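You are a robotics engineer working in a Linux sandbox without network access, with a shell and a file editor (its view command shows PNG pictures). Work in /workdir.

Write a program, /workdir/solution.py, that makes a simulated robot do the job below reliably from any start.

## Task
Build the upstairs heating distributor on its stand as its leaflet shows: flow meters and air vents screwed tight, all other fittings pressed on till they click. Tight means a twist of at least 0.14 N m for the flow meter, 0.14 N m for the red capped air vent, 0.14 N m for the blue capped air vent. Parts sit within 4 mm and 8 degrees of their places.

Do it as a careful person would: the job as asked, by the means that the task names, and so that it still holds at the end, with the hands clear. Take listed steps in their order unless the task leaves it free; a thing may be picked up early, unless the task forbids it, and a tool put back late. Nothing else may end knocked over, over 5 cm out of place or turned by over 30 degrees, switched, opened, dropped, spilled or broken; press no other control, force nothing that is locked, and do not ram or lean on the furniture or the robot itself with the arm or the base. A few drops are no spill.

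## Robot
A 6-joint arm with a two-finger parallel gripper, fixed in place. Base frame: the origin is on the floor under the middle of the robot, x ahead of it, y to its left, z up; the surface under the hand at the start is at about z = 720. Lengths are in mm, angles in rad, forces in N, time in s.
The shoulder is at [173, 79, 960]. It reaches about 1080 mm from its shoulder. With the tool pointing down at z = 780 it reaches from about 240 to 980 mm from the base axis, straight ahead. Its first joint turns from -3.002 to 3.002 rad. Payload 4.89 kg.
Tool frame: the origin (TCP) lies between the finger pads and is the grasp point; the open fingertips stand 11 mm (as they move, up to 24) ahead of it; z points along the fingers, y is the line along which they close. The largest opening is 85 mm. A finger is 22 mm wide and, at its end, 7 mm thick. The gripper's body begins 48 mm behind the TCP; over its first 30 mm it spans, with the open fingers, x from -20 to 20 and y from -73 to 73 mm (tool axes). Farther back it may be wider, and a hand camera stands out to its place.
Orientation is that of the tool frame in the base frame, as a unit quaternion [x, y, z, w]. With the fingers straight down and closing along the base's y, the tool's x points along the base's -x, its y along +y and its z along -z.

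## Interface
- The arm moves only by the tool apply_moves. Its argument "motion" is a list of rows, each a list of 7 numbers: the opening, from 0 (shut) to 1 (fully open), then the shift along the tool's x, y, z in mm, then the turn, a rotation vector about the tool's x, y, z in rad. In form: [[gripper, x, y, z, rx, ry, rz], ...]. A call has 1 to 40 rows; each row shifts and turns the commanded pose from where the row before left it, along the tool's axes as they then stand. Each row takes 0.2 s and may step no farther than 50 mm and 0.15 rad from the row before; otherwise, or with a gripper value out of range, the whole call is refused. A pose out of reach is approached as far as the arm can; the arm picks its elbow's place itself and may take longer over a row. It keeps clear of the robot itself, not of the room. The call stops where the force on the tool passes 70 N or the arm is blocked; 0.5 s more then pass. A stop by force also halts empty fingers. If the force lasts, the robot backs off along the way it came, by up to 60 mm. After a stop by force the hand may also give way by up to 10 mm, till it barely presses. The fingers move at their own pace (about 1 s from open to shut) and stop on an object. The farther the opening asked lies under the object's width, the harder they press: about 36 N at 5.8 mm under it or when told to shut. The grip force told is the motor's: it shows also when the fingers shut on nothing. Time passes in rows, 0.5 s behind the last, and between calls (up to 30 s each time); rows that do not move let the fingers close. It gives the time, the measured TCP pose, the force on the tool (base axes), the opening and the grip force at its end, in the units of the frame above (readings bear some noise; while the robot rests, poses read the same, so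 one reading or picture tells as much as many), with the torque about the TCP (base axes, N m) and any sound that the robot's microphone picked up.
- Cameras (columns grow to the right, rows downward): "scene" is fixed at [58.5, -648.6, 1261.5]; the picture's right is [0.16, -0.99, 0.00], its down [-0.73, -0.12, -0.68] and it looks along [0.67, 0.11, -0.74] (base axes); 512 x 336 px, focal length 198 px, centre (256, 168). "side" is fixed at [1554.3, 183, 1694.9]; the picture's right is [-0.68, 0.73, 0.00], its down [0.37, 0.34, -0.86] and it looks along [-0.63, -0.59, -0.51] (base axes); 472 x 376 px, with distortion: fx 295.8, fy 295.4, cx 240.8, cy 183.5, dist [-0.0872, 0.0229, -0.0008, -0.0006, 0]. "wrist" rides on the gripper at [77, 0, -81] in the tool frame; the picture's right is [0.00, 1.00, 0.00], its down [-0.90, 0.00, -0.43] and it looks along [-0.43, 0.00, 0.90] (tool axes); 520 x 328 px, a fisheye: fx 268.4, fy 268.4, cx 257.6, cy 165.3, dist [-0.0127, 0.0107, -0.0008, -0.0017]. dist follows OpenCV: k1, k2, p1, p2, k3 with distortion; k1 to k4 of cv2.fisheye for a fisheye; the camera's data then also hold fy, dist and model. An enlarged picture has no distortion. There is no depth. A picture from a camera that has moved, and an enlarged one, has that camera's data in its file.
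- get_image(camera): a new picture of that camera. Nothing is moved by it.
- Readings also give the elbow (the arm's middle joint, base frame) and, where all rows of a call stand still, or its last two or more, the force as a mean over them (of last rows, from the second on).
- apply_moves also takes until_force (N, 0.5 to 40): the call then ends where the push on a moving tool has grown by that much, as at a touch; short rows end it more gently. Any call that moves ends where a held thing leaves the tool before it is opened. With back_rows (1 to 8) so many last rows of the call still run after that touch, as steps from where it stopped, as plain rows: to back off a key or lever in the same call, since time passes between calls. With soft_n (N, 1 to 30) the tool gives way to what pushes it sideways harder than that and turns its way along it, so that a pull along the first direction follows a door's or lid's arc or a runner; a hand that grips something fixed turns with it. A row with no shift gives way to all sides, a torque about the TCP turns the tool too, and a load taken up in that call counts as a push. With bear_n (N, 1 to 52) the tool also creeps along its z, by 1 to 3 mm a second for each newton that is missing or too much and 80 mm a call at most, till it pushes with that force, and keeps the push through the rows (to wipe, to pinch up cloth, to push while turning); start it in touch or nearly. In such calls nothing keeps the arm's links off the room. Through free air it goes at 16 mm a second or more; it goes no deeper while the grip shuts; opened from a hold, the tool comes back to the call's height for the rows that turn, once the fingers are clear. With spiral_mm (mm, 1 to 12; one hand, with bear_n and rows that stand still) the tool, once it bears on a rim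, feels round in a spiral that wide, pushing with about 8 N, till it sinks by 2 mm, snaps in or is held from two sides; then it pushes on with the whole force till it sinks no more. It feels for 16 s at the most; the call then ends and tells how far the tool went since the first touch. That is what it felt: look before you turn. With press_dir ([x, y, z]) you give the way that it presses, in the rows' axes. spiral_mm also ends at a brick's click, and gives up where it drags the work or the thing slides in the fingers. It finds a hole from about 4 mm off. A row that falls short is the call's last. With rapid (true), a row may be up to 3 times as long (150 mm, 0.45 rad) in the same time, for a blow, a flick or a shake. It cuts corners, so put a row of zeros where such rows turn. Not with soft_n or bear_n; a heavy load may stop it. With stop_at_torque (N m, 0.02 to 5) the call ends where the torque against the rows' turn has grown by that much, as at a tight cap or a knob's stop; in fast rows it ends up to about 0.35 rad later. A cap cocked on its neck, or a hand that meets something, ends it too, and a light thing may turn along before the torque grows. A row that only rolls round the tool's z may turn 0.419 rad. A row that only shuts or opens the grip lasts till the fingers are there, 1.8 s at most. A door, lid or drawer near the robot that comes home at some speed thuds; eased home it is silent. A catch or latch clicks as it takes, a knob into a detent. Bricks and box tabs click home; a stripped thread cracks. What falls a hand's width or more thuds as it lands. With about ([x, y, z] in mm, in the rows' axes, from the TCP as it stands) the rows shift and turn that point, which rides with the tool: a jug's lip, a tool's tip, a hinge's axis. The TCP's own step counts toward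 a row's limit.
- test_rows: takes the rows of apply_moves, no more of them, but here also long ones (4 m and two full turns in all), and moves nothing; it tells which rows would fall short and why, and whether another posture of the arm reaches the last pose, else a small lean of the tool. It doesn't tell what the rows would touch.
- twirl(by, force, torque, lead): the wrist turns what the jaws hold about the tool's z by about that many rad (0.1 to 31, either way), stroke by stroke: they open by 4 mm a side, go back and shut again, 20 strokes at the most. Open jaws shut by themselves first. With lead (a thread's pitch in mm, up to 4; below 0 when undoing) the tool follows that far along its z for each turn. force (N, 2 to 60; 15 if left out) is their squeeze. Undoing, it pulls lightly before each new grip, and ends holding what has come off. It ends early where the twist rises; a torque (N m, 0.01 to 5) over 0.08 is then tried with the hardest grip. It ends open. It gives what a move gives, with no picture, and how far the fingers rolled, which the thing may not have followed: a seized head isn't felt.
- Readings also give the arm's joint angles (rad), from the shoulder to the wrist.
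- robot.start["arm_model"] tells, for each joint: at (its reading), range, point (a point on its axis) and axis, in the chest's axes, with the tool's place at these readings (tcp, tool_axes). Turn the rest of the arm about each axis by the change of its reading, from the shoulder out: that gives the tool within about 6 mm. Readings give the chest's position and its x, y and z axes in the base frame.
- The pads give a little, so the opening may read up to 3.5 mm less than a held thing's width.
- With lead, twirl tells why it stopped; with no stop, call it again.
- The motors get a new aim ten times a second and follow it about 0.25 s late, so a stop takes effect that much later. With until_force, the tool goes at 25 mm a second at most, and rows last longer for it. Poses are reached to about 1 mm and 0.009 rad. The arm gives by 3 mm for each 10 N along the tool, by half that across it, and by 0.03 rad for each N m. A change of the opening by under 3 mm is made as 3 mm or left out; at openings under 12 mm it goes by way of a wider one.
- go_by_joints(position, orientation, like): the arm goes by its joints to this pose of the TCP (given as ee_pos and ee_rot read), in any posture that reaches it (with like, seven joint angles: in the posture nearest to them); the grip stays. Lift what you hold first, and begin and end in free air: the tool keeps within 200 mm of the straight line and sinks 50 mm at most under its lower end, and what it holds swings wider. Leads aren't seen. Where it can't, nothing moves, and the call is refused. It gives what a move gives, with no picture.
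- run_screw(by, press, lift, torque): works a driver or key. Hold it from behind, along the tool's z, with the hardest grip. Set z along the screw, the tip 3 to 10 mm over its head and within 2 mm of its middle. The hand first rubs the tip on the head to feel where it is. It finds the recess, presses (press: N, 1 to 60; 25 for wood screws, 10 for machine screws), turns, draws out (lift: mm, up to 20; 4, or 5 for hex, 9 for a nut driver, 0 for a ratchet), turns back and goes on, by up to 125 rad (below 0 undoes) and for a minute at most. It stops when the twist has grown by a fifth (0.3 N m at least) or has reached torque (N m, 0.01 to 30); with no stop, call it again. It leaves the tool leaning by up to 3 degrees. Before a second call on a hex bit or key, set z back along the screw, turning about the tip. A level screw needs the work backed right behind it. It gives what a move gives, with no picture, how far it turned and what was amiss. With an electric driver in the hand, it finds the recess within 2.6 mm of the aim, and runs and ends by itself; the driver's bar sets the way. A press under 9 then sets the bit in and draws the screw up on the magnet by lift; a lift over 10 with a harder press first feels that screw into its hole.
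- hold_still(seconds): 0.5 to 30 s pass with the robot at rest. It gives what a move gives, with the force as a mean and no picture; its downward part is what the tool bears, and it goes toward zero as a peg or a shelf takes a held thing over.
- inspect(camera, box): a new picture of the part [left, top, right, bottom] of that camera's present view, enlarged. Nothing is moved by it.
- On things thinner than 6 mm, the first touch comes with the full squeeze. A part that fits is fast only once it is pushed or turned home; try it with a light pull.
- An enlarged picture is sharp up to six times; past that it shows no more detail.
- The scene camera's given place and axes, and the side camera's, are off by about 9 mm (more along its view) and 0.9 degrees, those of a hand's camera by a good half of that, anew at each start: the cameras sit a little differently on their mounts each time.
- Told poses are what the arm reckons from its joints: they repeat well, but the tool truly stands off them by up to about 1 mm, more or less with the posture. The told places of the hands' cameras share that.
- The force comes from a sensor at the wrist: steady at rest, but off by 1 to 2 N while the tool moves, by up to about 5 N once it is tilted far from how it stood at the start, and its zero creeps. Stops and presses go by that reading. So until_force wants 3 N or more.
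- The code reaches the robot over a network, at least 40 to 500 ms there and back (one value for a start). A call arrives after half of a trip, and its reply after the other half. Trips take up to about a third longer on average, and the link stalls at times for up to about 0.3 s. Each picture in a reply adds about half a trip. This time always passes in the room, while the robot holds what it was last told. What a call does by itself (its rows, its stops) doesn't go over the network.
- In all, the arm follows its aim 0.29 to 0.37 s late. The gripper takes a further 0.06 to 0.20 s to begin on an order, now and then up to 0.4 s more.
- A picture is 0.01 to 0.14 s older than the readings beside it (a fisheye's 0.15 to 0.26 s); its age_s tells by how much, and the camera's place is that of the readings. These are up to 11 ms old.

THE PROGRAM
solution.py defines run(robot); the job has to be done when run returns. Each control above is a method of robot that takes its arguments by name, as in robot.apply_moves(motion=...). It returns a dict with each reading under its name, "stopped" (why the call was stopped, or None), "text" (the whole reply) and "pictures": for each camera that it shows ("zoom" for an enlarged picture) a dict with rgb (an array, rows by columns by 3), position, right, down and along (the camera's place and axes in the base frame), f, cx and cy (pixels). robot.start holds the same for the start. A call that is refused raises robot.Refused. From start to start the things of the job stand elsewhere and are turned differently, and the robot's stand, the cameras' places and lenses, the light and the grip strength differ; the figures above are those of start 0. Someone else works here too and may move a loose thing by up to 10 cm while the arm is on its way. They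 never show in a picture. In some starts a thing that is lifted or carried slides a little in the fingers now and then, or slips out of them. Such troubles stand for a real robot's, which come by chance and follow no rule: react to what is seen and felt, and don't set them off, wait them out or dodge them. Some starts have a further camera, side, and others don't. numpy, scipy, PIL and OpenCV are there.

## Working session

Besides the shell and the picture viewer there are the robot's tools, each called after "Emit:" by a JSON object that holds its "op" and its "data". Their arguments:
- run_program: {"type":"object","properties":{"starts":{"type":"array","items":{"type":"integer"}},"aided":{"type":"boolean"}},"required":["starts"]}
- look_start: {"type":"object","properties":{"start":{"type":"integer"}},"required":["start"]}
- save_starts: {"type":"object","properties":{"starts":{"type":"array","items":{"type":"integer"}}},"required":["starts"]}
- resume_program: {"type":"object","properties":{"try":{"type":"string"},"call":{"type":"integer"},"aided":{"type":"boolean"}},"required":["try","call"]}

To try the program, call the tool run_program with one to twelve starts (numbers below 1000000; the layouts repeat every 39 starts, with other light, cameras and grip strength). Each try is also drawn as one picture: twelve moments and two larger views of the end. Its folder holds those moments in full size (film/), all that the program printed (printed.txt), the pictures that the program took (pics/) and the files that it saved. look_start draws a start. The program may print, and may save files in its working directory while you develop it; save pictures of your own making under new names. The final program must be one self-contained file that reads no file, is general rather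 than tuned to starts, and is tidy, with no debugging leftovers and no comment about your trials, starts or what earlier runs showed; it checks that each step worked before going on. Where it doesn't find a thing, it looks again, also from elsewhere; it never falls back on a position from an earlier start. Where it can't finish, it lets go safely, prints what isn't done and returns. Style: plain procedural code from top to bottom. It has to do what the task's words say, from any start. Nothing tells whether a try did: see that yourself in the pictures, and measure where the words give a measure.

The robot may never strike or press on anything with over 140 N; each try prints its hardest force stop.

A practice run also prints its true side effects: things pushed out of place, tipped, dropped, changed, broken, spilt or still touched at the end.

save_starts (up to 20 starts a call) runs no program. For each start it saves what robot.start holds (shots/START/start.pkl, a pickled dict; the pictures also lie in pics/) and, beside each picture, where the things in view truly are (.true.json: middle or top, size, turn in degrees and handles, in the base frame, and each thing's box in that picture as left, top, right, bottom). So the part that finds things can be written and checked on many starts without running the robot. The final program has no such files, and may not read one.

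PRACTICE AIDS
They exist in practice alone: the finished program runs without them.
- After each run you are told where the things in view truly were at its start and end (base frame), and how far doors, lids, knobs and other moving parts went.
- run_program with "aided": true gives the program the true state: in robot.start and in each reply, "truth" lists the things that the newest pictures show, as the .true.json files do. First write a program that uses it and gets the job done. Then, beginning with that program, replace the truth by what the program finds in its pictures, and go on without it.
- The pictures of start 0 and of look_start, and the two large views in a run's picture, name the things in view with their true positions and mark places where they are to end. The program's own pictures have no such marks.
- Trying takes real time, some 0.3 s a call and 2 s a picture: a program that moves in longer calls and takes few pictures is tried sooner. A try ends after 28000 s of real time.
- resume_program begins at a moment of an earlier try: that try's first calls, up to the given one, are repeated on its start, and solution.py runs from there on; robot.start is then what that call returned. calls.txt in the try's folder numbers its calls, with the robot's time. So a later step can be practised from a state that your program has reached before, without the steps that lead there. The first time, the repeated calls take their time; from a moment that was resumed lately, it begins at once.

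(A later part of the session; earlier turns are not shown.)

Emit:
{"op": "run_program", "data": {"starts": [417,418,421,422,423,424,425,426,427,428,395,396], "aided": false}}

```text
start 417: the program ran to its end; ended at 2300 s after 640 calls; force stops 0; side effects: none; picture: runs/040_start417/film.png
truly, at the start (base frame, mm): flow bar middle [641.0, -476.0, 750.0], turned 45.0 degrees; return bar middle [686.0, -521.0, 750.0], turned 45.0 degrees; saddle clip middle [356.0, -756.0, 731.0], turned -129.0 degrees; saddle clip middle [415.0, -522.0, 731.0], turned 65.0 degrees; saddle clip middle [508.0, -711.0, 731.0], turned 152.0 degrees; saddle clip middle [407.0, -704.0, 731.0], turned -107.0 degrees; flow meter middle [819.0, -220.0, 733.0], turned -85.0 degrees; flow meter middle [462.0, -278.0, 733.0], turned -178.0 degrees; flow meter middle [796.0, -501.0, 733.0], turned -67.0 degrees; flow meter middle [855.0, -160.0, 733.0], turned 154.0 degrees; red capped air vent middle [699.0, -171.0, 735.0], turned -54.0 degrees; blue capped air vent middle [167.0, -514.0, 735.0], turned -159.0 degrees; valve actuator middle [818.0, -30.0, 740.0], turned -40.0 degrees; valve actuator middle [663.0, -14.0, 740.0], turned 115.0 degrees; valve actuator middle [859.0, -338.0, 740.0], turned -55.0 degrees; valve actuator middle [741.0, -88.0, 740.0], turned -144.0 degrees
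truly, at the end (base frame, mm): flow bar middle [503.0, -338.0, 800.0], turned 45.0 degrees; return bar middle [566.0, -402.0, 767.0], turned 45.0 degrees; saddle clip middle [509.0, -460.0, 777.0], turned -135.0 degrees; saddle clip middle [672.0, -297.0, 777.0], turned 45.0 degrees; saddle clip middle [608.0, -233.0, 810.0], turned -135.0 degrees; saddle clip middle [446.0, -396.0, 810.0], turned -135.0 degrees; flow meter middle [474.0, -367.0, 846.0], turned 39.0 degrees; flow meter middle [580.0, -261.0, 846.0], turned 129.0 degrees; flow meter middle [509.0, -332.0, 846.0], turned 76.0 degrees; flow meter middle [544.0, -296.0, 846.0], turned -150.0 degrees; red capped air vent middle [638.0, -203.0, 842.0], turned 89.0 degrees; blue capped air vent middle [701.0, -267.0, 809.0], turned 64.0 degrees; valve actuator middle [537.0, -431.0, 810.0], turned -136.0 degrees; valve actuator middle [572.0, -396.0, 810.0], turned 141.0 degrees; valve actuator middle [643.0, -325.0, 810.0], turned 38.0 degrees; valve actuator middle [608.0, -360.0, 810.0], turned 60.0 degrees
Setback: the red vent left the fingers.
Setback: the meter left the fingers.
Setback: the meter left the fingers.
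Setback: the meter left the fingers.
Setback: the arm could not go down.
Setback: the blue handle left the fingers.
filled 20 t 2300.2 cpu 186 wall 2387

start 418: the program ran to its end; ended at 908 s after 476 calls; force stops 0; side effects: none; picture: runs/040_start418/film.png
truly, at the start (base frame, mm): flow bar middle [606.0, -512.0, 750.0], turned 45.0 degrees; return bar middle [651.0, -556.0, 750.0], turned 45.0 degrees; saddle clip middle [382.0, -801.0, 731.0], turned 135.0 degrees; saddle clip middle [296.0, -565.0, 731.0], turned -157.0 degrees; saddle clip middle [259.0, -434.0, 731.0], turned -156.0 degrees; saddle clip middle [409.0, -600.0, 731.0], turned -19.0 degrees; flow meter middle [757.0, -237.0, 733.0], turned -119.0 degrees; flow meter middle [351.0, -345.0, 733.0], turned -140.0 degrees; flow meter middle [887.0, -260.0, 733.0], turned 72.0 degrees; flow meter middle [569.0, -136.0, 733.0], turned -5.0 degrees; red capped air vent middle [691.0, -28.0, 735.0], turned 34.0 degrees; blue capped air vent middle [338.0, -637.0, 735.0], turned 61.0 degrees; valve actuator middle [812.0, -314.0, 740.0], turned 112.0 degrees; valve actuator middle [496.0, -250.0, 740.0], turned 159.0 degrees; valve actuator middle [709.0, -130.0, 740.0], turned -63.0 degrees; valve actuator middle [762.0, -67.0, 740.0], turned -141.0 degrees
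truly, at the end (base frame, mm): flow bar middle [468.0, -374.0, 800.0], turned 45.0 degrees; return bar middle [532.0, -438.0, 767.0], turned 45.0 degrees; saddle clip middle [501.0, -629.0, 730.0], turned -15.0 degrees; saddle clip middle [410.0, -431.0, 810.0], turned -135.0 degrees; saddle clip middle [474.0, -495.0, 777.0], turned -135.0 degrees; saddle clip middle [636.0, -332.0, 777.0], turned 45.0 degrees; flow meter middle [757.0, -237.0, 733.0], turned -119.0 degrees; flow meter middle [351.0, -345.0, 733.0], turned -140.0 degrees; flow meter middle [887.0, -260.0, 733.0], turned 72.0 degrees; flow meter middle [569.0, -136.0, 733.0], turned -5.0 degrees; red capped air vent middle [691.0, -28.0, 735.0], turned 34.0 degrees; blue capped air vent middle [338.0, -637.0, 735.0], turned 61.0 degrees; valve actuator middle [812.0, -314.0, 740.0], turned 112.0 degrees; valve actuator middle [496.0, -250.0, 740.0], turned 159.0 degrees; valve actuator middle [709.0, -130.0, 740.0], turned -63.0 degrees; valve actuator middle [762.0, -67.0, 740.0], turned -141.0 degrees
Setback: the clip left the fingers.
Not done. Still to be put on: clip, blue vent, red vent, meter, meter, meter, meter, actuator, actuator, actuator, actuator, blue handle, red handle, blue dial, red dial
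filled 5 t 907.7 cpu 122 wall 1080

start 421: the program ran to its end; ended at 1903 s after 536 calls; force stops 0; side effects: none; picture: runs/040_start421/film.png
truly, at the start (base frame, mm): flow bar middle [677.0, -512.0, 750.0], turned 45.0 degrees; return bar middle [721.0, -556.0, 750.0], turned 45.0 degrees; saddle clip middle [341.0, -459.0, 731.0], turned 151.0 degrees; saddle clip middle [229.0, -425.0, 731.0], turned 101.0 degrees; saddle clip middle [519.0, -696.0, 731.0], turned -125.0 degrees; saddle clip middle [487.0, -616.0, 731.0], turned 162.0 degrees; flow meter middle [975.0, -336.0, 733.0], turned 53.0 degrees; flow meter middle [755.0, -366.0, 733.0], turned 24.0 degrees; flow meter middle [847.0, -22.0, 733.0], turned -152.0 degrees; flow meter middle [978.0, -181.0, 733.0], turned 51.0 degrees; red capped air vent middle [693.0, 6.0, 735.0], turned -53.0 degrees; blue capped air vent middle [448.0, -712.0, 735.0], turned 176.0 degrees; valve actuator middle [720.0, -163.0, 740.0], turned 75.0 degrees; valve actuator middle [930.0, -283.0, 740.0], turned -87.0 degrees; valve actuator middle [858.0, -158.0, 740.0], turned -136.0 degrees; valve actuator middle [793.0, -221.0, 740.0], turned 161.0 degrees
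truly, at the end (base frame, mm): flow bar middle [538.0, -374.0, 800.0], turned 45.0 degrees; return bar middle [602.0, -437.0, 767.0], turned 45.0 degrees; saddle clip middle [481.0, -431.0, 810.0], turned -135.0 degrees; saddle clip middle [707.0, -332.0, 777.0], turned 45.0 degrees; saddle clip middle [545.0, -495.0, 777.0], turned -135.0 degrees; saddle clip middle [644.0, -269.0, 810.0], turned -135.0 degrees; flow meter middle [579.0, -332.0, 846.0], turned -108.0 degrees; flow meter middle [508.0, -403.0, 846.0], turned -106.0 degrees; flow meter middle [614.0, -297.0, 846.0], turned -114.0 degrees; flow meter middle [544.0, -368.0, 846.0], turned -132.0 degrees; red capped air vent middle [672.0, -239.0, 842.0], turned 87.0 degrees; blue capped air vent middle [736.0, -302.0, 809.0], turned 63.0 degrees; valve actuator middle [573.0, -467.0, 810.0], turned 7.0 degrees; valve actuator middle [678.0, -360.0, 810.0], turned 83.0 degrees; valve actuator middle [643.0, -396.0, 810.0], turned 71.0 degrees; valve actuator middle [608.0, -431.0, 810.0], turned -80.0 degrees
filled 20 t 1902.5 cpu 158 wall 1931

start 422: the program ran to its end; ended at 1964 s after 630 calls; force stops 0; side effects: none; picture: runs/040_start422/film.png
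truly, at the start (base frame, mm): flow bar middle [606.0, -512.0, 750.0], turned 45.0 degrees; return bar middle [651.0, -556.0, 750.0], turned 45.0 degrees; saddle clip middle [126.0, -567.0, 731.0], turned 26.0 degrees; saddle clip middle [360.0, -543.0, 731.0], turned 27.0 degrees; saddle clip middle [187.0, -607.0, 731.0], turned -15.0 degrees; saddle clip middle [237.0, -513.0, 731.0], turned 55.0 degrees; flow meter middle [639.0, -664.0, 733.0], turned -45.0 degrees; flow meter middle [773.0, -8.0, 733.0], turned 68.0 degrees; flow meter middle [747.0, -173.0, 733.0], turned -45.0 degrees; flow meter middle [837.0, -333.0, 733.0], turned 13.0 degrees; red capped air vent middle [737.0, -305.0, 735.0], turned 56.0 degrees; blue capped air vent middle [404.0, -793.0, 735.0], turned -113.0 degrees; valve actuator middle [920.0, -275.0, 740.0], turned -180.0 degrees; valve actuator middle [583.0, -180.0, 740.0], turned -171.0 degrees; valve actuator middle [616.0, -17.0, 740.0], turned 20.0 degrees; valve actuator middle [869.0, -148.0, 740.0], turned 124.0 degrees
truly, at the end (base frame, mm): flow bar middle [468.0, -373.0, 800.0], turned 45.0 degrees; return bar middle [532.0, -436.0, 767.0], turned 45.0 degrees; saddle clip middle [410.0, -431.0, 810.0], turned 45.0 degrees; saddle clip middle [474.0, -495.0, 777.0], turned 45.0 degrees; saddle clip middle [636.0, -332.0, 777.0], turned 44.0 degrees; saddle clip middle [573.0, -269.0, 810.0], turned 45.0 degrees; flow meter middle [509.0, -331.0, 846.0], turned -140.0 degrees; flow meter middle [545.0, -296.0, 846.0], turned -134.0 degrees; flow meter middle [439.0, -402.0, 846.0], turned -111.0 degrees; flow meter middle [474.0, -367.0, 846.0], turned 156.0 degrees; red capped air vent middle [603.0, -238.0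, 842.0], turned 73.0 degrees; blue capped air vent middle [666.0, -302.0, 809.0], turned 142.0 degrees; valve actuator middle [608.0, -360.0, 810.0], turned 45.0 degrees; valve actuator middle [573.0, -395.0, 810.0], turned -22.0 degrees; valve actuator middle [538.0, -430.0, 810.0], turned -101.0 degrees; valve actuator middle [502.0, -466.0, 810.0], turned -132.0 degrees
Setback: the red vent left the fingers.
Setback: the red vent left the fingers.
Setback: the meter left the fingers.
filled 20 t 1964.3 cpu 177 wall 2134

start 423: the program ran to its end; ended at 1930 s after 572 calls; force stops 0; side effects: none; picture: runs/040_start423/film.png
truly, at the start (base frame, mm): flow bar middle [609.0, -16.0, 750.0], turned -90.0 degrees; return bar middle [546.0, -16.0, 750.0], turned -90.0 degrees; saddle clip middle [661.0, 222.0, 731.0], turned 11.0 degrees; saddle clip middle [881.0, 10.0, 731.0], turned 168.0 degrees; saddle clip middle [785.0, 363.0, 731.0], turned -120.0 degrees; saddle clip middle [534.0, 366.0, 731.0], turned 75.0 degrees; flow meter middle [556.0, -378.0, 733.0], turned -39.0 degrees; flow meter middle [594.0, -291.0, 733.0], turned 124.0 degrees; flow meter middle [569.0, -449.0, 733.0], turned 32.0 degrees; flow meter middle [953.0, -329.0, 733.0], turned -120.0 degrees; red capped air vent middle [870.0, -171.0, 735.0], turned -119.0 degrees; blue capped air vent middle [488.0, 103.0, 735.0], turned -7.0 degrees; valve actuator middle [745.0, -299.0, 740.0], turned -55.0 degrees; valve actuator middle [668.0, -364.0, 740.0], turned -84.0 degrees; valve actuator middle [795.0, -386.0, 740.0], turned 7.0 degrees; valve actuator middle [751.0, -481.0, 740.0], turned -30.0 degrees
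truly, at the end (base frame, mm): flow bar middle [805.0, -16.0, 800.0], turned -90.0 degrees; return bar middle [715.0, -15.0, 767.0], turned -90.0 degrees; saddle clip middle [805.0, 65.0, 810.0], turned -90.0 degrees; saddle clip middle [805.0, -165.0, 810.0], turned 90.0 degrees; saddle clip middle [715.0, -165.0, 777.0], turned -90.0 degrees; saddle clip middle [715.0, 65.0, 777.0], turned 90.0 degrees; flow meter middle [805.0, -74.0, 846.0], turned -129.0 degrees; flow meter middle [805.0, 25.0, 846.0], turned -117.0 degrees; flow meter middle [805.0, -124.0, 846.0], turned -138.0 degrees; flow meter middle [805.0, -24.0, 846.0], turned -116.0 degrees; red capped air vent middle [804.0, -206.0, 842.0], turned 116.0 degrees; blue capped air vent middle [714.0, -206.0, 809.0], turned 73.0 degrees; valve actuator middle [715.0, -24.0, 810.0], turned -129.0 degrees; valve actuator middle [715.0, 26.0, 810.0], turned 152.0 degrees; valve actuator middle [715.0, -74.0, 810.0], turned 160.0 degrees; valve actuator middle [715.0, -124.0, 810.0], turned -4.0 degrees
Setback: the meter left the fingers.
Setback: the actuator left the fingers.
filled 20 t 1930.3 cpu 160 wall 1988

start 424: the program ran to its end; ended at 2166 s after 691 calls; force stops 0; side effects: none; picture: runs/040_start424/film.png
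truly, at the start (base frame, mm): flow bar middle [712.0, -477.0, 750.0], turned 45.0 degrees; return bar middle [757.0, -521.0, 750.0], turned 45.0 degrees; saddle clip middle [291.0, -472.0, 731.0], turned 38.0 degrees; saddle clip middle [487.0, -561.0, 731.0], turned 46.0 degrees; saddle clip middle [548.0, -767.0, 731.0], turned 66.0 degrees; saddle clip middle [364.0, -503.0, 731.0], turned -107.0 degrees; flow meter middle [778.0, -331.0, 749.0], turned -6.0 degrees; flow meter middle [948.0, -296.0, 733.0], turned 60.0 degrees; flow meter middle [989.0, -67.0, 733.0], turned -85.0 degrees; flow meter middle [956.0, -140.0, 733.0], turned 161.0 degrees; red capped air vent middle [1006.0, -234.0, 735.0], turned -96.0 degrees; blue capped air vent middle [331.0, -647.0, 735.0], turned 111.0 degrees; valve actuator middle [891.0, -206.0, 740.0], turned -2.0 degrees; valve actuator middle [749.0, -176.0, 740.0], turned -132.0 degrees; valve actuator middle [675.0, -130.0, 740.0], turned -161.0 degrees; valve actuator middle [883.0, -72.0, 740.0], turned 14.0 degrees
truly, at the end (base frame, mm): flow bar middle [574.0, -339.0, 800.0], turned 45.0 degrees; return bar middle [638.0, -401.0, 767.0], turned 45.0 degrees; saddle clip middle [580.0, -460.0, 777.0], turned 45.0 degrees; saddle clip middle [679.0, -233.0, 810.0], turned 45.0 degrees; saddle clip middle [516.0, -396.0, 810.0], turned 45.0 degrees; saddle clip middle [742.0, -297.0, 777.0], turned -135.0 degrees; flow meter middle [650.0, -261.0, 846.0], turned 86.0 degrees; flow meter middle [545.0, -368.0, 846.0], turned -128.0 degrees; flow meter middle [580.0, -333.0, 846.0], turned 30.0 degrees; flow meter middle [615.0, -297.0, 846.0], turned -105.0 degrees; red capped air vent middle [708.0, -203.0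, 842.0], turned -114.0 degrees; blue capped air vent middle [772.0, -266.0, 809.0], turned -37.0 degrees; valve actuator middle [644.0, -395.0, 810.0], turned -59.0 degrees; valve actuator middle [679.0, -360.0, 810.0], turned 22.0 degrees; valve actuator middle [715.0, -324.0, 810.0], turned -4.0 degrees; valve actuator middle [609.0, -431.0, 810.0], turned -137.0 degrees
Setback: the blue vent left the fingers.
Setback: the red vent left the fingers.
Setback: the meter left the fingers.
Setback: the actuator left the fingers.
Setback: the actuator left the fingers.
Setback: the actuator left the fingers.
filled 20 t 2166.1 cpu 197 wall 2411

start 425: the program ran to its end; ended at 2189 s after 667 calls; force stops 0; side effects: none; picture: runs/040_start425/film.png
truly, at the start (base frame, mm): flow bar middle [747.0, -441.0, 750.0], turned 45.0 degrees; return bar middle [792.0, -486.0, 750.0], turned 45.0 degrees; saddle clip middle [574.0, -543.0, 731.0], turned 135.0 degrees; saddle clip middle [418.0, -656.0, 731.0], turned -22.0 degrees; saddle clip middle [592.0, -211.0, 731.0], turned -48.0 degrees; saddle clip middle [531.0, -781.0, 731.0], turned -60.0 degrees; flow meter middle [940.0, -134.0, 733.0], turned 22.0 degrees; flow meter middle [823.0, -148.0, 733.0], turned 47.0 degrees; flow meter middle [841.0, -66.0, 733.0], turned -48.0 degrees; flow meter middle [922.0, -190.0, 733.0], turned 127.0 degrees; red capped air vent middle [916.0, -51.0, 735.0], turned -18.0 degrees; blue capped air vent middle [534.0, -610.0, 735.0], turned -86.0 degrees; valve actuator middle [792.0, -19.0, 740.0], turned -117.0 degrees; valve actuator middle [751.0, -79.0, 740.0], turned -61.0 degrees; valve actuator middle [952.0, 52.0, 740.0], turned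 -131.0 degrees; valve actuator middle [1022.0, -322.0, 740.0], turned -107.0 degrees
truly, at the end (base frame, mm): flow bar middle [609.0, -303.0, 800.0], turned 45.0 degrees; return bar middle [674.0, -366.0, 767.0], turned 45.0 degrees; saddle clip middle [552.0, -361.0, 810.0], turned -134.0 degrees; saddle clip middle [615.0, -424.0, 777.0], turned 45.0 degrees; saddle clip middle [714.0, -198.0, 810.0], turned 45.0 degrees; saddle clip middle [778.0, -261.0, 777.0], turned 46.0 degrees; flow meter middle [650.0, -262.0, 846.0], turned 67.0 degrees; flow meter middle [580.0, -333.0, 846.0], turned -139.0 degrees; flow meter middle [615.0, -297.0, 846.0], turned 83.0 degrees; flow meter middle [685.0, -226.0, 846.0], turned 70.0 degrees; red capped air vent middle [743.0, -168.0, 842.0], turned 176.0 degrees; blue capped air vent middle [808.0, -230.0, 809.0], turned 83.0 degrees; valve actuator middle [715.0, -324.0, 810.0], turned 93.0 degrees; valve actuator middle [750.0, -289.0, 810.0], turned 86.0 degrees; valve actuator middle [680.0, -360.0, 810.0], turned 176.0 degrees; valve actuator middle [645.0, -395.0, 810.0], turned 12.0 degrees
Setback: the fingers did not shut on the blue dial as they should.
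Setback: the red vent left the fingers.
Setback: the meter left the fingers.
Setback: the meter left the fingers.
Setback: the actuator left the fingers.
filled 20 t 2188.6 cpu 191 wall 2383

start 426: the program ran to its end; ended at 2253 s after 646 calls; force stops 0; side effects: none; picture: runs/040_start426/film.png
truly, at the start (base frame, mm): flow bar middle [841.0, 166.0, 750.0], turned 90.0 degrees; return bar middle [904.0, 166.0, 750.0], turned 90.0 degrees; saddle clip middle [686.0, -111.0, 731.0], turned -112.0 degrees; saddle clip middle [514.0, -161.0, 731.0], turned -151.0 degrees; saddle clip middle [573.0, 95.0, 731.0], turned 83.0 degrees; saddle clip middle [854.0, -86.0, 731.0], turned 4.0 degrees; flow meter middle [737.0, 404.0, 733.0], turned 73.0 degrees; flow meter middle [574.0, 196.0, 733.0], turned -176.0 degrees; flow meter middle [974.0, 294.0, 733.0], turned 29.0 degrees; flow meter middle [794.0, 411.0, 733.0], turned 146.0 degrees; red capped air vent middle [814.0, 604.0, 735.0], turned 11.0 degrees; blue capped air vent middle [913.0, -119.0, 735.0], turned 12.0 degrees; valve actuator middle [578.0, 286.0, 740.0], turned -121.0 degrees; valve actuator middle [870.0, 436.0, 740.0], turned 114.0 degrees; valve actuator middle [512.0, 570.0, 740.0], turned -22.0 degrees; valve actuator middle [722.0, 488.0, 740.0], turned -50.0 degrees
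truly, at the end (base frame, mm): flow bar middle [645.0, 165.0, 800.0], turned 90.0 degrees; return bar middle [734.0, 165.0, 767.0], turned 90.0 degrees; saddle clip middle [735.0, 85.0, 777.0], turned -90.0 degrees; saddle clip middle [735.0, 315.0, 777.0], turned -90.0 degrees; saddle clip middle [645.0, 85.0, 810.0], turned 90.0 degrees; saddle clip middle [645.0, 315.0, 810.0], turned 90.0 degrees; flow meter middle [645.0, 124.0, 846.0], turned 47.0 degrees; flow meter middle [644.0, 274.0, 846.0], turned 58.0 degrees; flow meter middle [645.0, 174.0, 846.0], turned -92.0 degrees; flow meter middle [644.0, 224.0, 846.0], turned 52.0 degrees; red capped air vent middle [644.0, 356.0, 842.0], turned 150.0 degrees; blue capped air vent middle [734.0, 356.0, 809.0], turned -96.0 degrees; valve actuator middle [734.0, 224.0, 810.0], turned 59.0 degrees; valve actuator middle [734.0, 274.0, 810.0], turned -59.0 degrees; valve actuator middle [734.0, 174.0, 810.0], turned 154.0 degrees; valve actuator middle [734.0, 124.0, 810.0], turned 127.0 degrees
Setback: the blue vent left the fingers.
Setback: the meter left the fingers.
Setback: the actuator left the fingers.
Setback: the actuator left the fingers.
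filled 20 t 2252.8 cpu 180 wall 2264

start 427: the program ran to its end; ended at 4140 s after 1723 calls; force stops 0; side effects: none; picture: runs/040_start427/film.png
truly, at the start (base frame, mm): flow bar middle [747.0, -441.0, 750.0], turned 45.0 degrees; return bar middle [792.0, -486.0, 750.0], turned 45.0 degrees; saddle clip middle [347.0, -530.0, 731.0], turned 115.0 degrees; saddle clip middle [492.0, -472.0, 731.0], turned -19.0 degrees; saddle clip middle [470.0, -587.0, 731.0], turned -165.0 degrees; saddle clip middle [404.0, -630.0, 731.0], turned -162.0 degrees; flow meter middle [1006.0, -372.0, 733.0], turned -75.0 degrees; flow meter middle [659.0, -168.0, 733.0], turned 24.0 degrees; flow meter middle [858.0, -149.0, 733.0], turned 33.0 degrees; flow meter middle [966.0, -293.0, 733.0], turned -40.0 degrees; red capped air vent middle [952.0, 74.0, 735.0], turned -66.0 degrees; blue capped air vent middle [491.0, -745.0, 735.0], turned -90.0 degrees; valve actuator middle [1015.0, -121.0, 740.0], turned 114.0 degrees; valve actuator middle [770.0, -56.0, 740.0], turned -7.0 degrees; valve actuator middle [1086.0, -227.0, 740.0], turned 121.0 degrees; valve actuator middle [982.0, -197.0, 740.0], turned -52.0 degrees
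truly, at the end (base frame, mm): flow bar middle [609.0, -303.0, 800.0], turned 45.0 degrees; return bar middle [674.0, -366.0, 767.0], turned 45.0 degrees; saddle clip middle [714.0, -198.0, 810.0], turned -135.0 degrees; saddle clip middle [778.0, -261.0, 777.0], turned 45.0 degrees; saddle clip middle [615.0, -424.0, 777.0], turned -135.0 degrees; saddle clip middle [552.0, -361.0, 810.0], turned -135.0 degrees; flow meter middle [579.0, -332.0, 846.0], turned 101.0 degrees; flow meter middle [650.0, -262.0, 846.0], turned -92.0 degrees; flow meter middle [686.0, -227.0, 846.0], turned -138.0 degrees; flow meter middle [615.0, -297.0, 846.0], turned -139.0 degrees; red capped air vent middle [744.0, -169.0, 842.0], turned 160.0 degrees; blue capped air vent middle [808.0, -231.0, 809.0], turned 175.0 degrees; valve actuator middle [680.0, -360.0, 810.0], turned -70.0 degrees; valve actuator middle [784.0, 279.0, 743.0], turned 75.0 degrees; valve actuator middle [645.0, -395.0, 810.0], turned 35.0 degrees; valve actuator middle [715.0, -324.0, 810.0], turned 88.0 degrees
Setback: the flow bar left the fingers.
Setback: the clip left the fingers.
Setback: the hand could not rise.
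Setback: the red vent left the fingers.
Setback: the actuator left the fingers.
Setback: the actuator left the fingers.
Not done. Still to be put on: actuator, blue handle, red handle, blue dial, red dial
filled 15 t 4139.7 cpu 335 wall 4223

start 428: the program ran to its end; ended at 1905 s after 618 calls; force stops 0; side effects: none; picture: runs/040_start428/film.png
truly, at the start (base frame, mm): flow bar middle [606.0, -512.0, 750.0], turned 45.0 degrees; return bar middle [651.0, -556.0, 750.0], turned 45.0 degrees; saddle clip middle [394.0, -778.0, 731.0], turned 43.0 degrees; saddle clip middle [412.0, -607.0, 731.0], turned 57.0 degrees; saddle clip middle [352.0, -559.0, 731.0], turned -64.0 degrees; saddle clip middle [255.0, -703.0, 731.0], turned 115.0 degrees; flow meter middle [646.0, -195.0, 733.0], turned 85.0 degrees; flow meter middle [573.0, -121.0, 733.0], turned 151.0 degrees; flow meter middle [786.0, -297.0, 733.0], turned -7.0 degrees; flow meter middle [887.0, -344.0, 733.0], turned -103.0 degrees; red capped air vent middle [768.0, -106.0, 735.0], turned 27.0 degrees; blue capped air vent middle [392.0, -698.0, 735.0], turned 94.0 degrees; valve actuator middle [548.0, -208.0, 740.0], turned -154.0 degrees; valve actuator middle [826.0, -16.0, 740.0], turned 117.0 degrees; valve actuator middle [947.0, -279.0, 740.0], turned 148.0 degrees; valve actuator middle [824.0, -226.0, 740.0], turned -128.0 degrees
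truly, at the end (base frame, mm): flow bar middle [468.0, -373.0, 800.0], turned 45.0 degrees; return bar middle [532.0, -437.0, 767.0], turned 45.0 degrees; saddle clip middle [474.0, -495.0, 777.0], turned 45.0 degrees; saddle clip middle [636.0, -332.0, 777.0], turned 45.0 degrees; saddle clip middle [410.0, -431.0, 810.0], turned 45.0 degrees; saddle clip middle [573.0, -269.0, 810.0], turned -135.0 degrees; flow meter middle [439.0, -402.0, 846.0], turned 40.0 degrees; flow meter middle [510.0, -331.0, 846.0], turned -9.0 degrees; flow meter middle [474.0, -367.0, 846.0], turned -61.0 degrees; flow meter middle [545.0, -296.0, 846.0], turned 35.0 degrees; red capped air vent middle [603.0, -238.0, 842.0], turned -107.0 degrees; blue capped air vent middle [666.0, -302.0, 809.0], turned -89.0 degrees; valve actuator middle [573.0, -395.0, 810.0], turned 50.0 degrees; valve actuator middle [608.0, -360.0, 810.0], turned -122.0 degrees; valve actuator middle [503.0, -466.0, 810.0], turned -83.0 degrees; valve actuator middle [538.0, -431.0, 810.0], turned 51.0 degrees
filled 20 t 1904.7 cpu 168 wall 2145

start 395: the program ran to its end; ended at 1921 s after 609 calls; force stops 0; side effects: none; picture: runs/040_start395/film.png
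truly, at the start (base frame, mm): flow bar middle [747.0, -370.0, 750.0], turned 45.0 degrees; return bar middle [792.0, -415.0, 750.0], turned 45.0 degrees; saddle clip middle [634.0, -621.0, 731.0], turned 113.0 degrees; saddle clip middle [228.0, -330.0, 731.0], turned -141.0 degrees; saddle clip middle [450.0, -303.0, 731.0], turned -46.0 degrees; saddle clip middle [496.0, -481.0, 731.0], turned -135.0 degrees; flow meter middle [868.0, -27.0, 733.0], turned 59.0 degrees; flow meter middle [1027.0, -77.0, 733.0], turned -43.0 degrees; flow meter middle [823.0, -97.0, 733.0], turned -137.0 degrees; flow meter middle [990.0, 17.0, 733.0], turned 126.0 degrees; red capped air vent middle [947.0, 114.0, 735.0], turned 150.0 degrees; blue capped air vent middle [529.0, -689.0, 735.0], turned 88.0 degrees; valve actuator middle [566.0, -192.0, 740.0], turned -147.0 degrees; valve actuator middle [935.0, -133.0, 740.0], turned 170.0 degrees; valve actuator middle [823.0, 125.0, 740.0], turned 84.0 degrees; valve actuator middle [663.0, 14.0, 740.0], turned 166.0 degrees
truly, at the end (base frame, mm): flow bar middle [609.0, -232.0, 800.0], turned 45.0 degrees; return bar middle [672.0, -296.0, 767.0], turned 45.0 degrees; saddle clip middle [778.0, -191.0, 777.0], turned -135.0 degrees; saddle clip middle [552.0, -290.0, 810.0], turned -135.0 degrees; saddle clip middle [615.0, -353.0, 777.0], turned 45.0 degrees; saddle clip middle [714.0, -127.0, 810.0], turned -135.0 degrees; flow meter middle [650.0, -191.0, 846.0], turned 95.0 degrees; flow meter middle [615.0, -226.0, 846.0], turned -145.0 degrees; flow meter middle [686.0, -155.0, 846.0], turned 89.0 degrees; flow meter middle [580.0, -262.0, 846.0], turned -128.0 degrees; red capped air vent middle [743.0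, -97.0, 842.0], turned -113.0 degrees; blue capped air vent middle [807.0, -161.0, 809.0], turned -99.0 degrees; valve actuator middle [643.0, -325.0, 810.0], turned 73.0 degrees; valve actuator middle [749.0, -219.0, 810.0], turned 89.0 degrees; valve actuator middle [678.0, -290.0, 810.0], turned -86.0 degrees; valve actuator middle [714.0, -255.0, 810.0], turned 5.0 degrees
Setback: the clip is no longer where it was.
Setback: something was in the way of the arm.
Setback: something was in the way of the arm.
Setback: something was in the way of the arm.
Setback: something was in the way of the arm.
Setback: something was in the way of the arm.
Setback: something was in the way of the arm.
filled 20 t 1920.8 cpu 181 wall 2005

start 396: the program ran to its end; ended at 2007 s after 638 calls; force stops 0; side effects: none; picture: runs/040_start396/film.png
truly, at the start (base frame, mm): flow bar middle [641.0, -547.0, 750.0], turned 45.0 degrees; return bar middle [686.0, -592.0, 750.0], turned 45.0 degrees; saddle clip middle [425.0, -722.0, 731.0], turned 171.0 degrees; saddle clip middle [358.0, -574.0, 731.0], turned 152.0 degrees; saddle clip middle [312.0, -484.0, 731.0], turned 11.0 degrees; saddle clip middle [481.0, -759.0, 731.0], turned -50.0 degrees; flow meter middle [714.0, -251.0, 733.0], turned 105.0 degrees; flow meter middle [767.0, -319.0, 733.0], turned -50.0 degrees; flow meter middle [895.0, -366.0, 733.0], turned -52.0 degrees; flow meter middle [830.0, -248.0, 733.0], turned -33.0 degrees; red capped air vent middle [983.0, -306.0, 735.0], turned 120.0 degrees; blue capped air vent middle [252.0, -714.0, 735.0], turned 170.0 degrees; valve actuator middle [725.0, -142.0, 740.0], turned 130.0 degrees; valve actuator middle [764.0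, -25.0, 740.0], turned -2.0 degrees; valve actuator middle [645.0, -166.0, 740.0], turned 149.0 degrees; valve actuator middle [822.0, -94.0, 740.0], turned -112.0 degrees
truly, at the end (base frame, mm): flow bar middle [503.0, -409.0, 800.0], turned 45.0 degrees; return bar middle [567.0, -472.0, 767.0], turned 45.0 degrees; saddle clip middle [509.0, -530.0, 777.0], turned -135.0 degrees; saddle clip middle [672.0, -368.0, 777.0], turned -135.0 degrees; saddle clip middle [446.0, -467.0, 810.0], turned 45.0 degrees; saddle clip middle [608.0, -304.0, 810.0], turned 45.0 degrees; flow meter middle [509.0, -403.0, 846.0], turned -111.0 degrees; flow meter middle [474.0, -439.0, 846.0], turned -87.0 degrees; flow meter middle [579.0, -332.0, 846.0], turned 70.0 degrees; flow meter middle [544.0, -368.0, 846.0], turned 89.0 degrees; red capped air vent middle [637.0, -274.0, 842.0], turned -19.0 degrees; blue capped air vent middle [701.0, -337.0, 809.0], turned 62.0 degrees; valve actuator middle [608.0, -431.0, 810.0], turned -119.0 degrees; valve actuator middle [573.0, -466.0, 810.0], turned -128.0 degrees; valve actuator middle [643.0, -395.0, 810.0], turned -75.0 degrees; valve actuator middle [538.0, -502.0, 810.0], turned 42.0 degrees
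filled 20 t 2006.6 cpu 179 wall 2164
```

```bash
cd /workdir; python dev/tv.py runs/040_start418 | cut -c1-220 | tail -32; cat dev/pv.py
```

```text
  151 clip final c2.2 w 55 16 sw7 from [-396.8 -196.3] to [114. 44.9] ^0.4 w54.4 heard: thud stopped in row 9: the held t [158 press_on/bring/travel LEFT]
  158 !!! Setback: the clip left the fingers.
  163 !!! search clip (array([-196.1, -195.8, 10.]), 'clip: no truth')
  165 clip to spot c69.8 w 55 16 sw90 from [-195.3 -195.7] to [-184.1 -179.9] ^-0.3 w54.4 ^0.1
  177 clip to spot c69.7 w 55 16 sw90 from [-190.1 -170.2] to [-184.1 -179.9] ^-0.2 w54.4 ^0.1
  189 clip to spot c69.7 w 55 16 sw90 from [-189.7 -170.6] to [-184.1 -179.9] ^-0.4 w54.4 ^-0.0
  201 clip to spot c69.7 w 55 16 sw90 from [-189.6 -170.4] to [-184.1 -179.9] ^-0.5 w54.4 ^-0.1
  213 clip to spot c69.7 w 55 16 sw90 from [-189.8 -169.9] to [-184.1 -179.9] ^-0.1 w54.4 ^-0.3
  225 clip to spot c69.7 w 55 16 sw90 from [-190.6 -169.9] to [-184.1 -169.9] ^0.3 w54.4 ^-0.0
  237 clip to spot c69.7 w 55 16 sw90 from [-189.8 -160.2] to [-184.1 -169.9] ^-0.1 w54.4 ^0.2
  249 clip to spot c69.7 w 55 16 sw90 from [-189.7 -160.1] to [-184.1 -169.9] ^-0.2 w54.4 ^-0.1
  261 clip to spot c69.7 w 55 16 sw90 from [-190. -160.3] to [-184.1 -169.9] ^-0.2 w54.4 ^0.1
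  273 clip to spot c69.7 w 55 16 sw90 from [-190. -160.3] to [-184.2 -169.9] ^-0.5 w54.4 ^-0.0
  285 clip to spot c69.7 w 55 16 sw90 from [-189.9 -160.] to [-184.2 -169.9] ^0.1 w54.4 ^-0.1
  297 clip to spot c69.7 w 55 16 sw90 from [-189.8 -159.7] to [-184.2 -169.9] ^-0.5 w54.4 ^-0.2
= 307 clip
  309 clip to spot c69.7 w 55 16 sw90 from [-189.8 -159.9] to [-184.2 -169.9] ^-0.0 w54.4 ^0.1
  321 clip to spot c69.7 w 55 16 sw90 from [-189.7 -159.6] to [-184.2 -169.9] ^-0.1 w54.4 ^-0.1
  333 clip to spot c69.7 w 55 16 sw90 from [-189.5 -159.9] to [-184.2 -169.9] ^-0.1 w54.4 ^-0.1
  345 clip to spot c69.7 w 55 16 sw90 from [-189.6 -160.] to [-184.2 -169.9] ^0.1 w54.4 ^0.1
  357 clip to spot c69.7 w 55 16 sw90 from [-189.7 -160.] to [-184.1 -169.9] ^-0.5 w54.4 ^0.1
  369 clip to spot c69.7 w 55 16 sw90 from [-189.6 -159.8] to [-184.1 -169.9] ^-0.4 w54.4 ^-0.1
  381 clip to spot c69.7 w 55 16 sw90 from [-189.5 -159.9] to [-184.1 -169.9] ^0.2 w54.4 ^-0.1
  393 clip to spot c69.7 w 55 16 sw90 from [-190.2 -159.5] to [-184.1 -169.9] ^-0.3 w54.4 ^0.2
  405 clip to spot c69.7 w 55 16 sw90 from [-189.4 -160.] to [-184.1 -169.9] ^0.2 w54.4 ^-0.0
  417 clip to spot c69.7 w 55 16 sw90 from [-190. -160.3] to [-184.1 -169.9] ^-0.0 w54.4 ^0.1
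  429 clip to spot c69.7 w 55 16 sw90 from [-190.5 -159.8] to [-184.1 -169.9] ^-0.5 w54.4 ^-0.0
  441 clip to spot c69.7 w 55 16 sw90 from [-189.5 -160.3] to [-184.2 -169.9] ^0.2 w54.4 ^-0.3
  453 clip to spot c69.7 w 55 16 sw90 from [-189.8 -160.1] to [-184.2 -169.9] ^0.5 w54.4 ^-0.1
  465 clip to spot c69.7 w 55 16 sw90 from [-189.6 -160.5] to [-184.2 -169.9] ^0.2 w54.4 ^0.2
  476 !!! Not done. Still to be put on: clip, blue vent, red vent, meter, meter, meter, meter, actuator, actuator, actuator, actuator, blue handle, red handle, blue dial, red dial
  476 !!! filled 5 t 907.7 cpu 122 wall 1080
# picture viewer: pv.py folder:call,call ...  [-o overlay] [-p paints] [c=cols] [s=scale]
import sys; sys.path.insert(0,'dev')
from off import *
def get(folder,ns):
    out=[]
    for n,who,p,png,truth,st in pickle.load(open(folder+'/log.pkl','rb')):
        if ns(n,who):
            S.tool,S.width,S.tint,S.mount_fix=st['tool'],st['width'],st['tint'],st['fix']
            v=M.new_view(dict(p,rgb=cv2.imdecode(png,1))); v.n,v.who,v.truth,v.st=n,who,truth,st; out.append(v)
    return out
def restore(v):
    st=v.st; S.mount_fix,S.stand,S.tint,S.tool,S.held=st['fix'],st['stand'],st['tint'],st['tool'],None
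    S.parts=[types.SimpleNamespace(kind=k,pose=p,fitted=f) for k,p,f in st['parts']]
if __name__=='__main__':
    ims=[]; o=dict(a.split('=') for a in sys.argv[1:] if '=' in a)
    for a in sys.argv[1:]:
        if ':' not in a: continue
        f,ns=a.split(':'); ns=[int(x) for x in ns.split(',')]
        for v in get('runs/'+f.replace('s','_start'),lambda n,w:n in ns):
            restore(v); im=v.rgb[...,::-1].copy()
            if '-o' in sys.argv:
                overlay(v,M.known_solids(),im)
                if v.st['held']: overlay(v,M.solids_of(M.SHAPES[v.st['held']],v.tool@v.st['hold']),im,(255,0,255))
            cv2.putText(im,f'{f}:{v.n}',(5,20),0,.7,(255,255,0),2); ims.append(im)
            if '-p' in sys.argv: ims.append(paintim(v))
    montage(ims,int(o.get('c',3)),'view/a.png',float(o.get('s',1)))
```

```bash
cd /workdir && python dev/tv.py runs/040_start427 500 900 | cut -c1-220 | tail -32; grep -n -B3 -A1 "in the way" runs/040_start395/trace.txt | cut -c1-420
```

```text
 ^-0.3
  506 meter final c0.0 w 26 16 sw0 from [351.8 130.8] to [23.6 45.2] ^0.3 w25.6 ^6.5
     515 twirl z866.438.2 fingers rolled: 3.002 strokes: 3
     517 twirl z863.638.2 fingers rolled: 15.743 strokes: 7 stopped: the twist at the wrist rose to the torque asked for
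= 518 meter
  520 meter to spot c31.2 w 26 16 sw90 from [250.8 -22.2] to [310.7 138.3] ^0.2 w25.9 ^0.1
  532 meter to spot c15.5 w 26 16 sw60 from [329. 160.8] to [-340. -20.] ^0.4 w25.6 ^-0.0
  544 meter final c0.0 w 26 16 sw0 from [-340.2 -20.4] to [73.6 45.3] ^-0.1 w25.2 ^6.3
     553 twirl z865.938.2 fingers rolled: 3.002 strokes: 2
     555 twirl z863.038.2 fingers rolled: 15.219 strokes: 7 stopped: the twist at the wrist rose to the torque asked for
= 556 actuator
  558 actuator final c0.0 w 40 16 sw0 from [430.2 160.2] to [-74.5 -45.3] ^0.2 w39.6 ^1.6 heard: snap STOP ^0.6
= 570 actuator
  572 actuator final c0.0 w 40 16 sw0 from [319.9 259.6] to [-24.5 -45.3] ^0.1 w39.2 ^2.0 heard: snap STOP ^0.7
= 584 actuator
  586 actuator to spot c13.3 w 40 16 sw45 from [311.1 36.6] to [270. -0.] ^-0.0 w39.6 ^4.4
  598 actuator final c0.0 w 40 16 sw0 from [269.5 -0.5] to [25.5 -45.3] ^-0.6 w39.6 heard: thud stopped in row 6: the held t [605 press_on/bring/travel LEFT]
  605 !!! Setback: the actuator left the fingers.
  610 !!! search actuator (array([256.7, 12.5, 25.8]), 'actuator: no truth')
  612 actuator final c0.0 w 40 16 sw0 from [257.2 13.] to [25.5 -45.3] ^0.2 w39.6 ^1.8 heard: snap STOP ^0.6
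= 624 actuator
  626 actuator to spot c17.2 w 40 16 sw60 from [254. 105.3] to [370. 180.] ^-0.4 w39.6 [633 set_down/bring/travel LEFT]
  633 !!! Setback: the actuator left the fingers.
  682 !!! search actuator False
  722 !!! search actuator False
  762 !!! search actuator False
  802 !!! search actuator False
  842 !!! search actuator False
  882 !!! search actuator False
400-301 set_down/let_go/back_off 5  t 1054.9 [699.6, 127.0, 810.1] F [-8.0, -0.3, 0.4] T [-0.01, -0.57, 0.91] w 35.5
401-302 recheck/look_at/travel 40  t 1057.7 [699.7, 127.1, 938.4] F [-8.5, -1.2, 1.6] T [0.15, -0.53, 0.98] w 85.1 stopped in row 5: the arm was blocked (arm near the robot's body); the commanded pose is now the measured one
402-303 recheck/look_at/travel 4  t 1059.2 [699.0, 127.4, 808.3] F [-8.2, -1.1, 1.2] T [0.12, -0.54, 0.99] w 85.1
403:!!! Setback: something was in the way of the arm.
404-304 recover/back_off 5  t 1060.9 [698.6, 127.6, 867.6] F [-7.7, -0.8, 1.0] T [0.09, -0.52, 0.91] w 85.1
405-305 recheck/look_at/travel 32  t 1063.0 [698.7, 127.6, 869.4] F [-7.7, -0.6, 0.7] T [0.04, -0.54, 0.88] w 85.1 out of reach, approached as far as the arm can: row 1 (row 1: the arm would meet the robot's body; short by 35.0 mm and 0.0 rad)
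406-306 recheck/look_at/travel 1  t 1064.0 [699.8, 128.1, 868.4] F [-7.9, -1.1, 1.2] T [0.14, -0.54, 0.96] w 85.1
407:!!! Setback: something was in the way of the arm.
408-307 recover/back_off 5  t 1065.2 [700.1, 126.9, 884.8] F [-7.7, -1.0, 0.8] T [0.08, -0.51, 0.9] w 85.1 out of reach, approached as far as the arm can: row 3 (row 3: the arm would meet the robot's body; short by 4.0 mm and 0.0 rad)
409-308 recover 3  t 1066.2 [699.7, 127.9, 885.7] F [-7.3, -1.0, 0.5] T [0.05, -0.52, 0.87] w 85.1 out of reach, approached as far as the arm can: row 1 (row 1: the arm would meet the robot's body; short by 38.0 mm and 0.0 rad)
410-309 recheck/look_at/travel 14  t 1068.2 [699.7, 127.9, 885.7] F [-7.5, -0.8, 0.9] T [0.08, -0.52, 0.89] w 85.1 out of reach, approached as far as the arm can: row 1 (row 1: the arm would meet the robot's body; short by 42.0 mm and 0.0 rad)
411-310 recheck/look_at/travel 1  t 1069.2 [699.7, 127.9, 885.7] F [-7.4, -1.1, 0.8] T [0.1, -0.49, 0.89] w 85.1
412:!!! Setback: something was in the way of the arm.
413-311 recover/back_off 5  t 1070.3 [699.7, 127.9, 885.7] F [-7.7, -0.8, 0.6] T [0.06, -0.53, 0.91] w 85.1 out of reach, approached as far as the arm can: row 2 (row 2: the arm would meet the robot's body; short by 6.0 mm and 0.0 rad)
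414-312 recover 3  t 1071.2 [699.7, 127.9, 885.7] F [-7.5, -0.9, 0.8] T [0.08, -0.52, 0.89] w 85.1 out of reach, approached as far as the arm can: row 1 (row 1: the arm would meet the robot's body; short by 39.0 mm and 0.0 rad)
415-313 recheck/look_at/travel 32  t 1073.4 [699.7, 127.9, 885.7] F [-7.4, -1.2, 1.0] T [0.11, -0.49, 0.89] w 85.1 out of reach, approached as far as the arm can: row 1 (row 1: the arm would meet the robot's body; short by 36.0 mm and 0.0 rad)
416-314 recheck/look_at/travel 1  t 1074.3 [699.7, 127.9, 885.7] F [-7.6, -0.6, 0.8] T [0.06, -0.53, 0.89] w 85.1
417:!!! Setback: something was in the way of the arm.
418-315 recover/back_off 5  t 1075.2 [699.7, 127.9, 885.7] F [-7.6, -0.8, 0.7] T [0.06, -0.53, 0.89] w 85.1 out of reach, approached as far as the arm can: row 1 (row 1: the arm would meet the robot's body; short by 3.0 mm and 0.0 rad)
419-316 recover 3  t 1076.1 [699.7, 127.9, 885.7] F [-8.0, -0.9, 0.6] T [0.06, -0.57, 0.94] w 85.1 out of reach, approached as far as the arm can: row 1 (row 1: the arm would meet the robot's body; short by 39.0 mm and 0.0 rad)
420-317 recheck/look_at/travel 34  t 1078.2 [699.7, 127.9, 885.7] F [-7.5, -1.1, 0.6] T [0.08, -0.53, 0.91] w 85.1 out of reach, approached as far as the arm can: row 1 (row 1: the arm would meet the robot's body; short by 43.0 mm and 0.0 rad)
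421-318 recheck/look_at/travel 1  t 1079.2 [699.7, 127.9, 885.7] F [-7.3, -0.9, 0.8] T [0.08, -0.51, 0.88] w 85.1
422:!!! Setback: something was in the way of the arm.
423-319 recover/back_off 5  t 1080.0 [699.7, 127.9, 885.7] F [-7.4, -1.0, 0.5] T [0.06, -0.53, 0.89] w 85.1 out of reach, approached as far as the arm can: row 1 (row 1: the arm would meet the robot's body; short by 3.0 mm and 0.0 rad)
424-320 recover 3  t 1081.0 [699.7, 127.9, 885.7] F [-7.7, -1.1, 0.4] T [0.05, -0.55, 0.92] w 85.1 out of reach, approached as far as the arm can: row 1 (row 1: the arm would meet the robot's body; short by 39.0 mm and 0.0 rad)
425-321 recheck/look_at/travel 36  t 1083.1 [699.7, 127.9, 885.7] F [-7.5, -1.0, 0.4] T [0.05, -0.54, 0.91] w 85.1 out of reach, approached as far as the arm can: row 1 (row 1: the arm would meet the robot's body; short by 42.0 mm and 0.0 rad)
426-322 recheck/look_at/travel 1  t 1084.0 [699.7, 127.9, 885.7] F [-7.6, -0.9, 0.5] T [0.05, -0.55, 0.92] w 85.1
427:!!! Setback: something was in the way of the arm.
428-323 recover/back_off 5  t 1084.9 [699.7, 127.9, 885.7] F [-7.8, -1.3, 0.9] T [0.12, -0.55, 0.96] w 85.1 out of reach, approached as far as the arm can: row 1 (row 1: the arm would meet the robot's body; short by 3.0 mm and 0.0 rad)
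```

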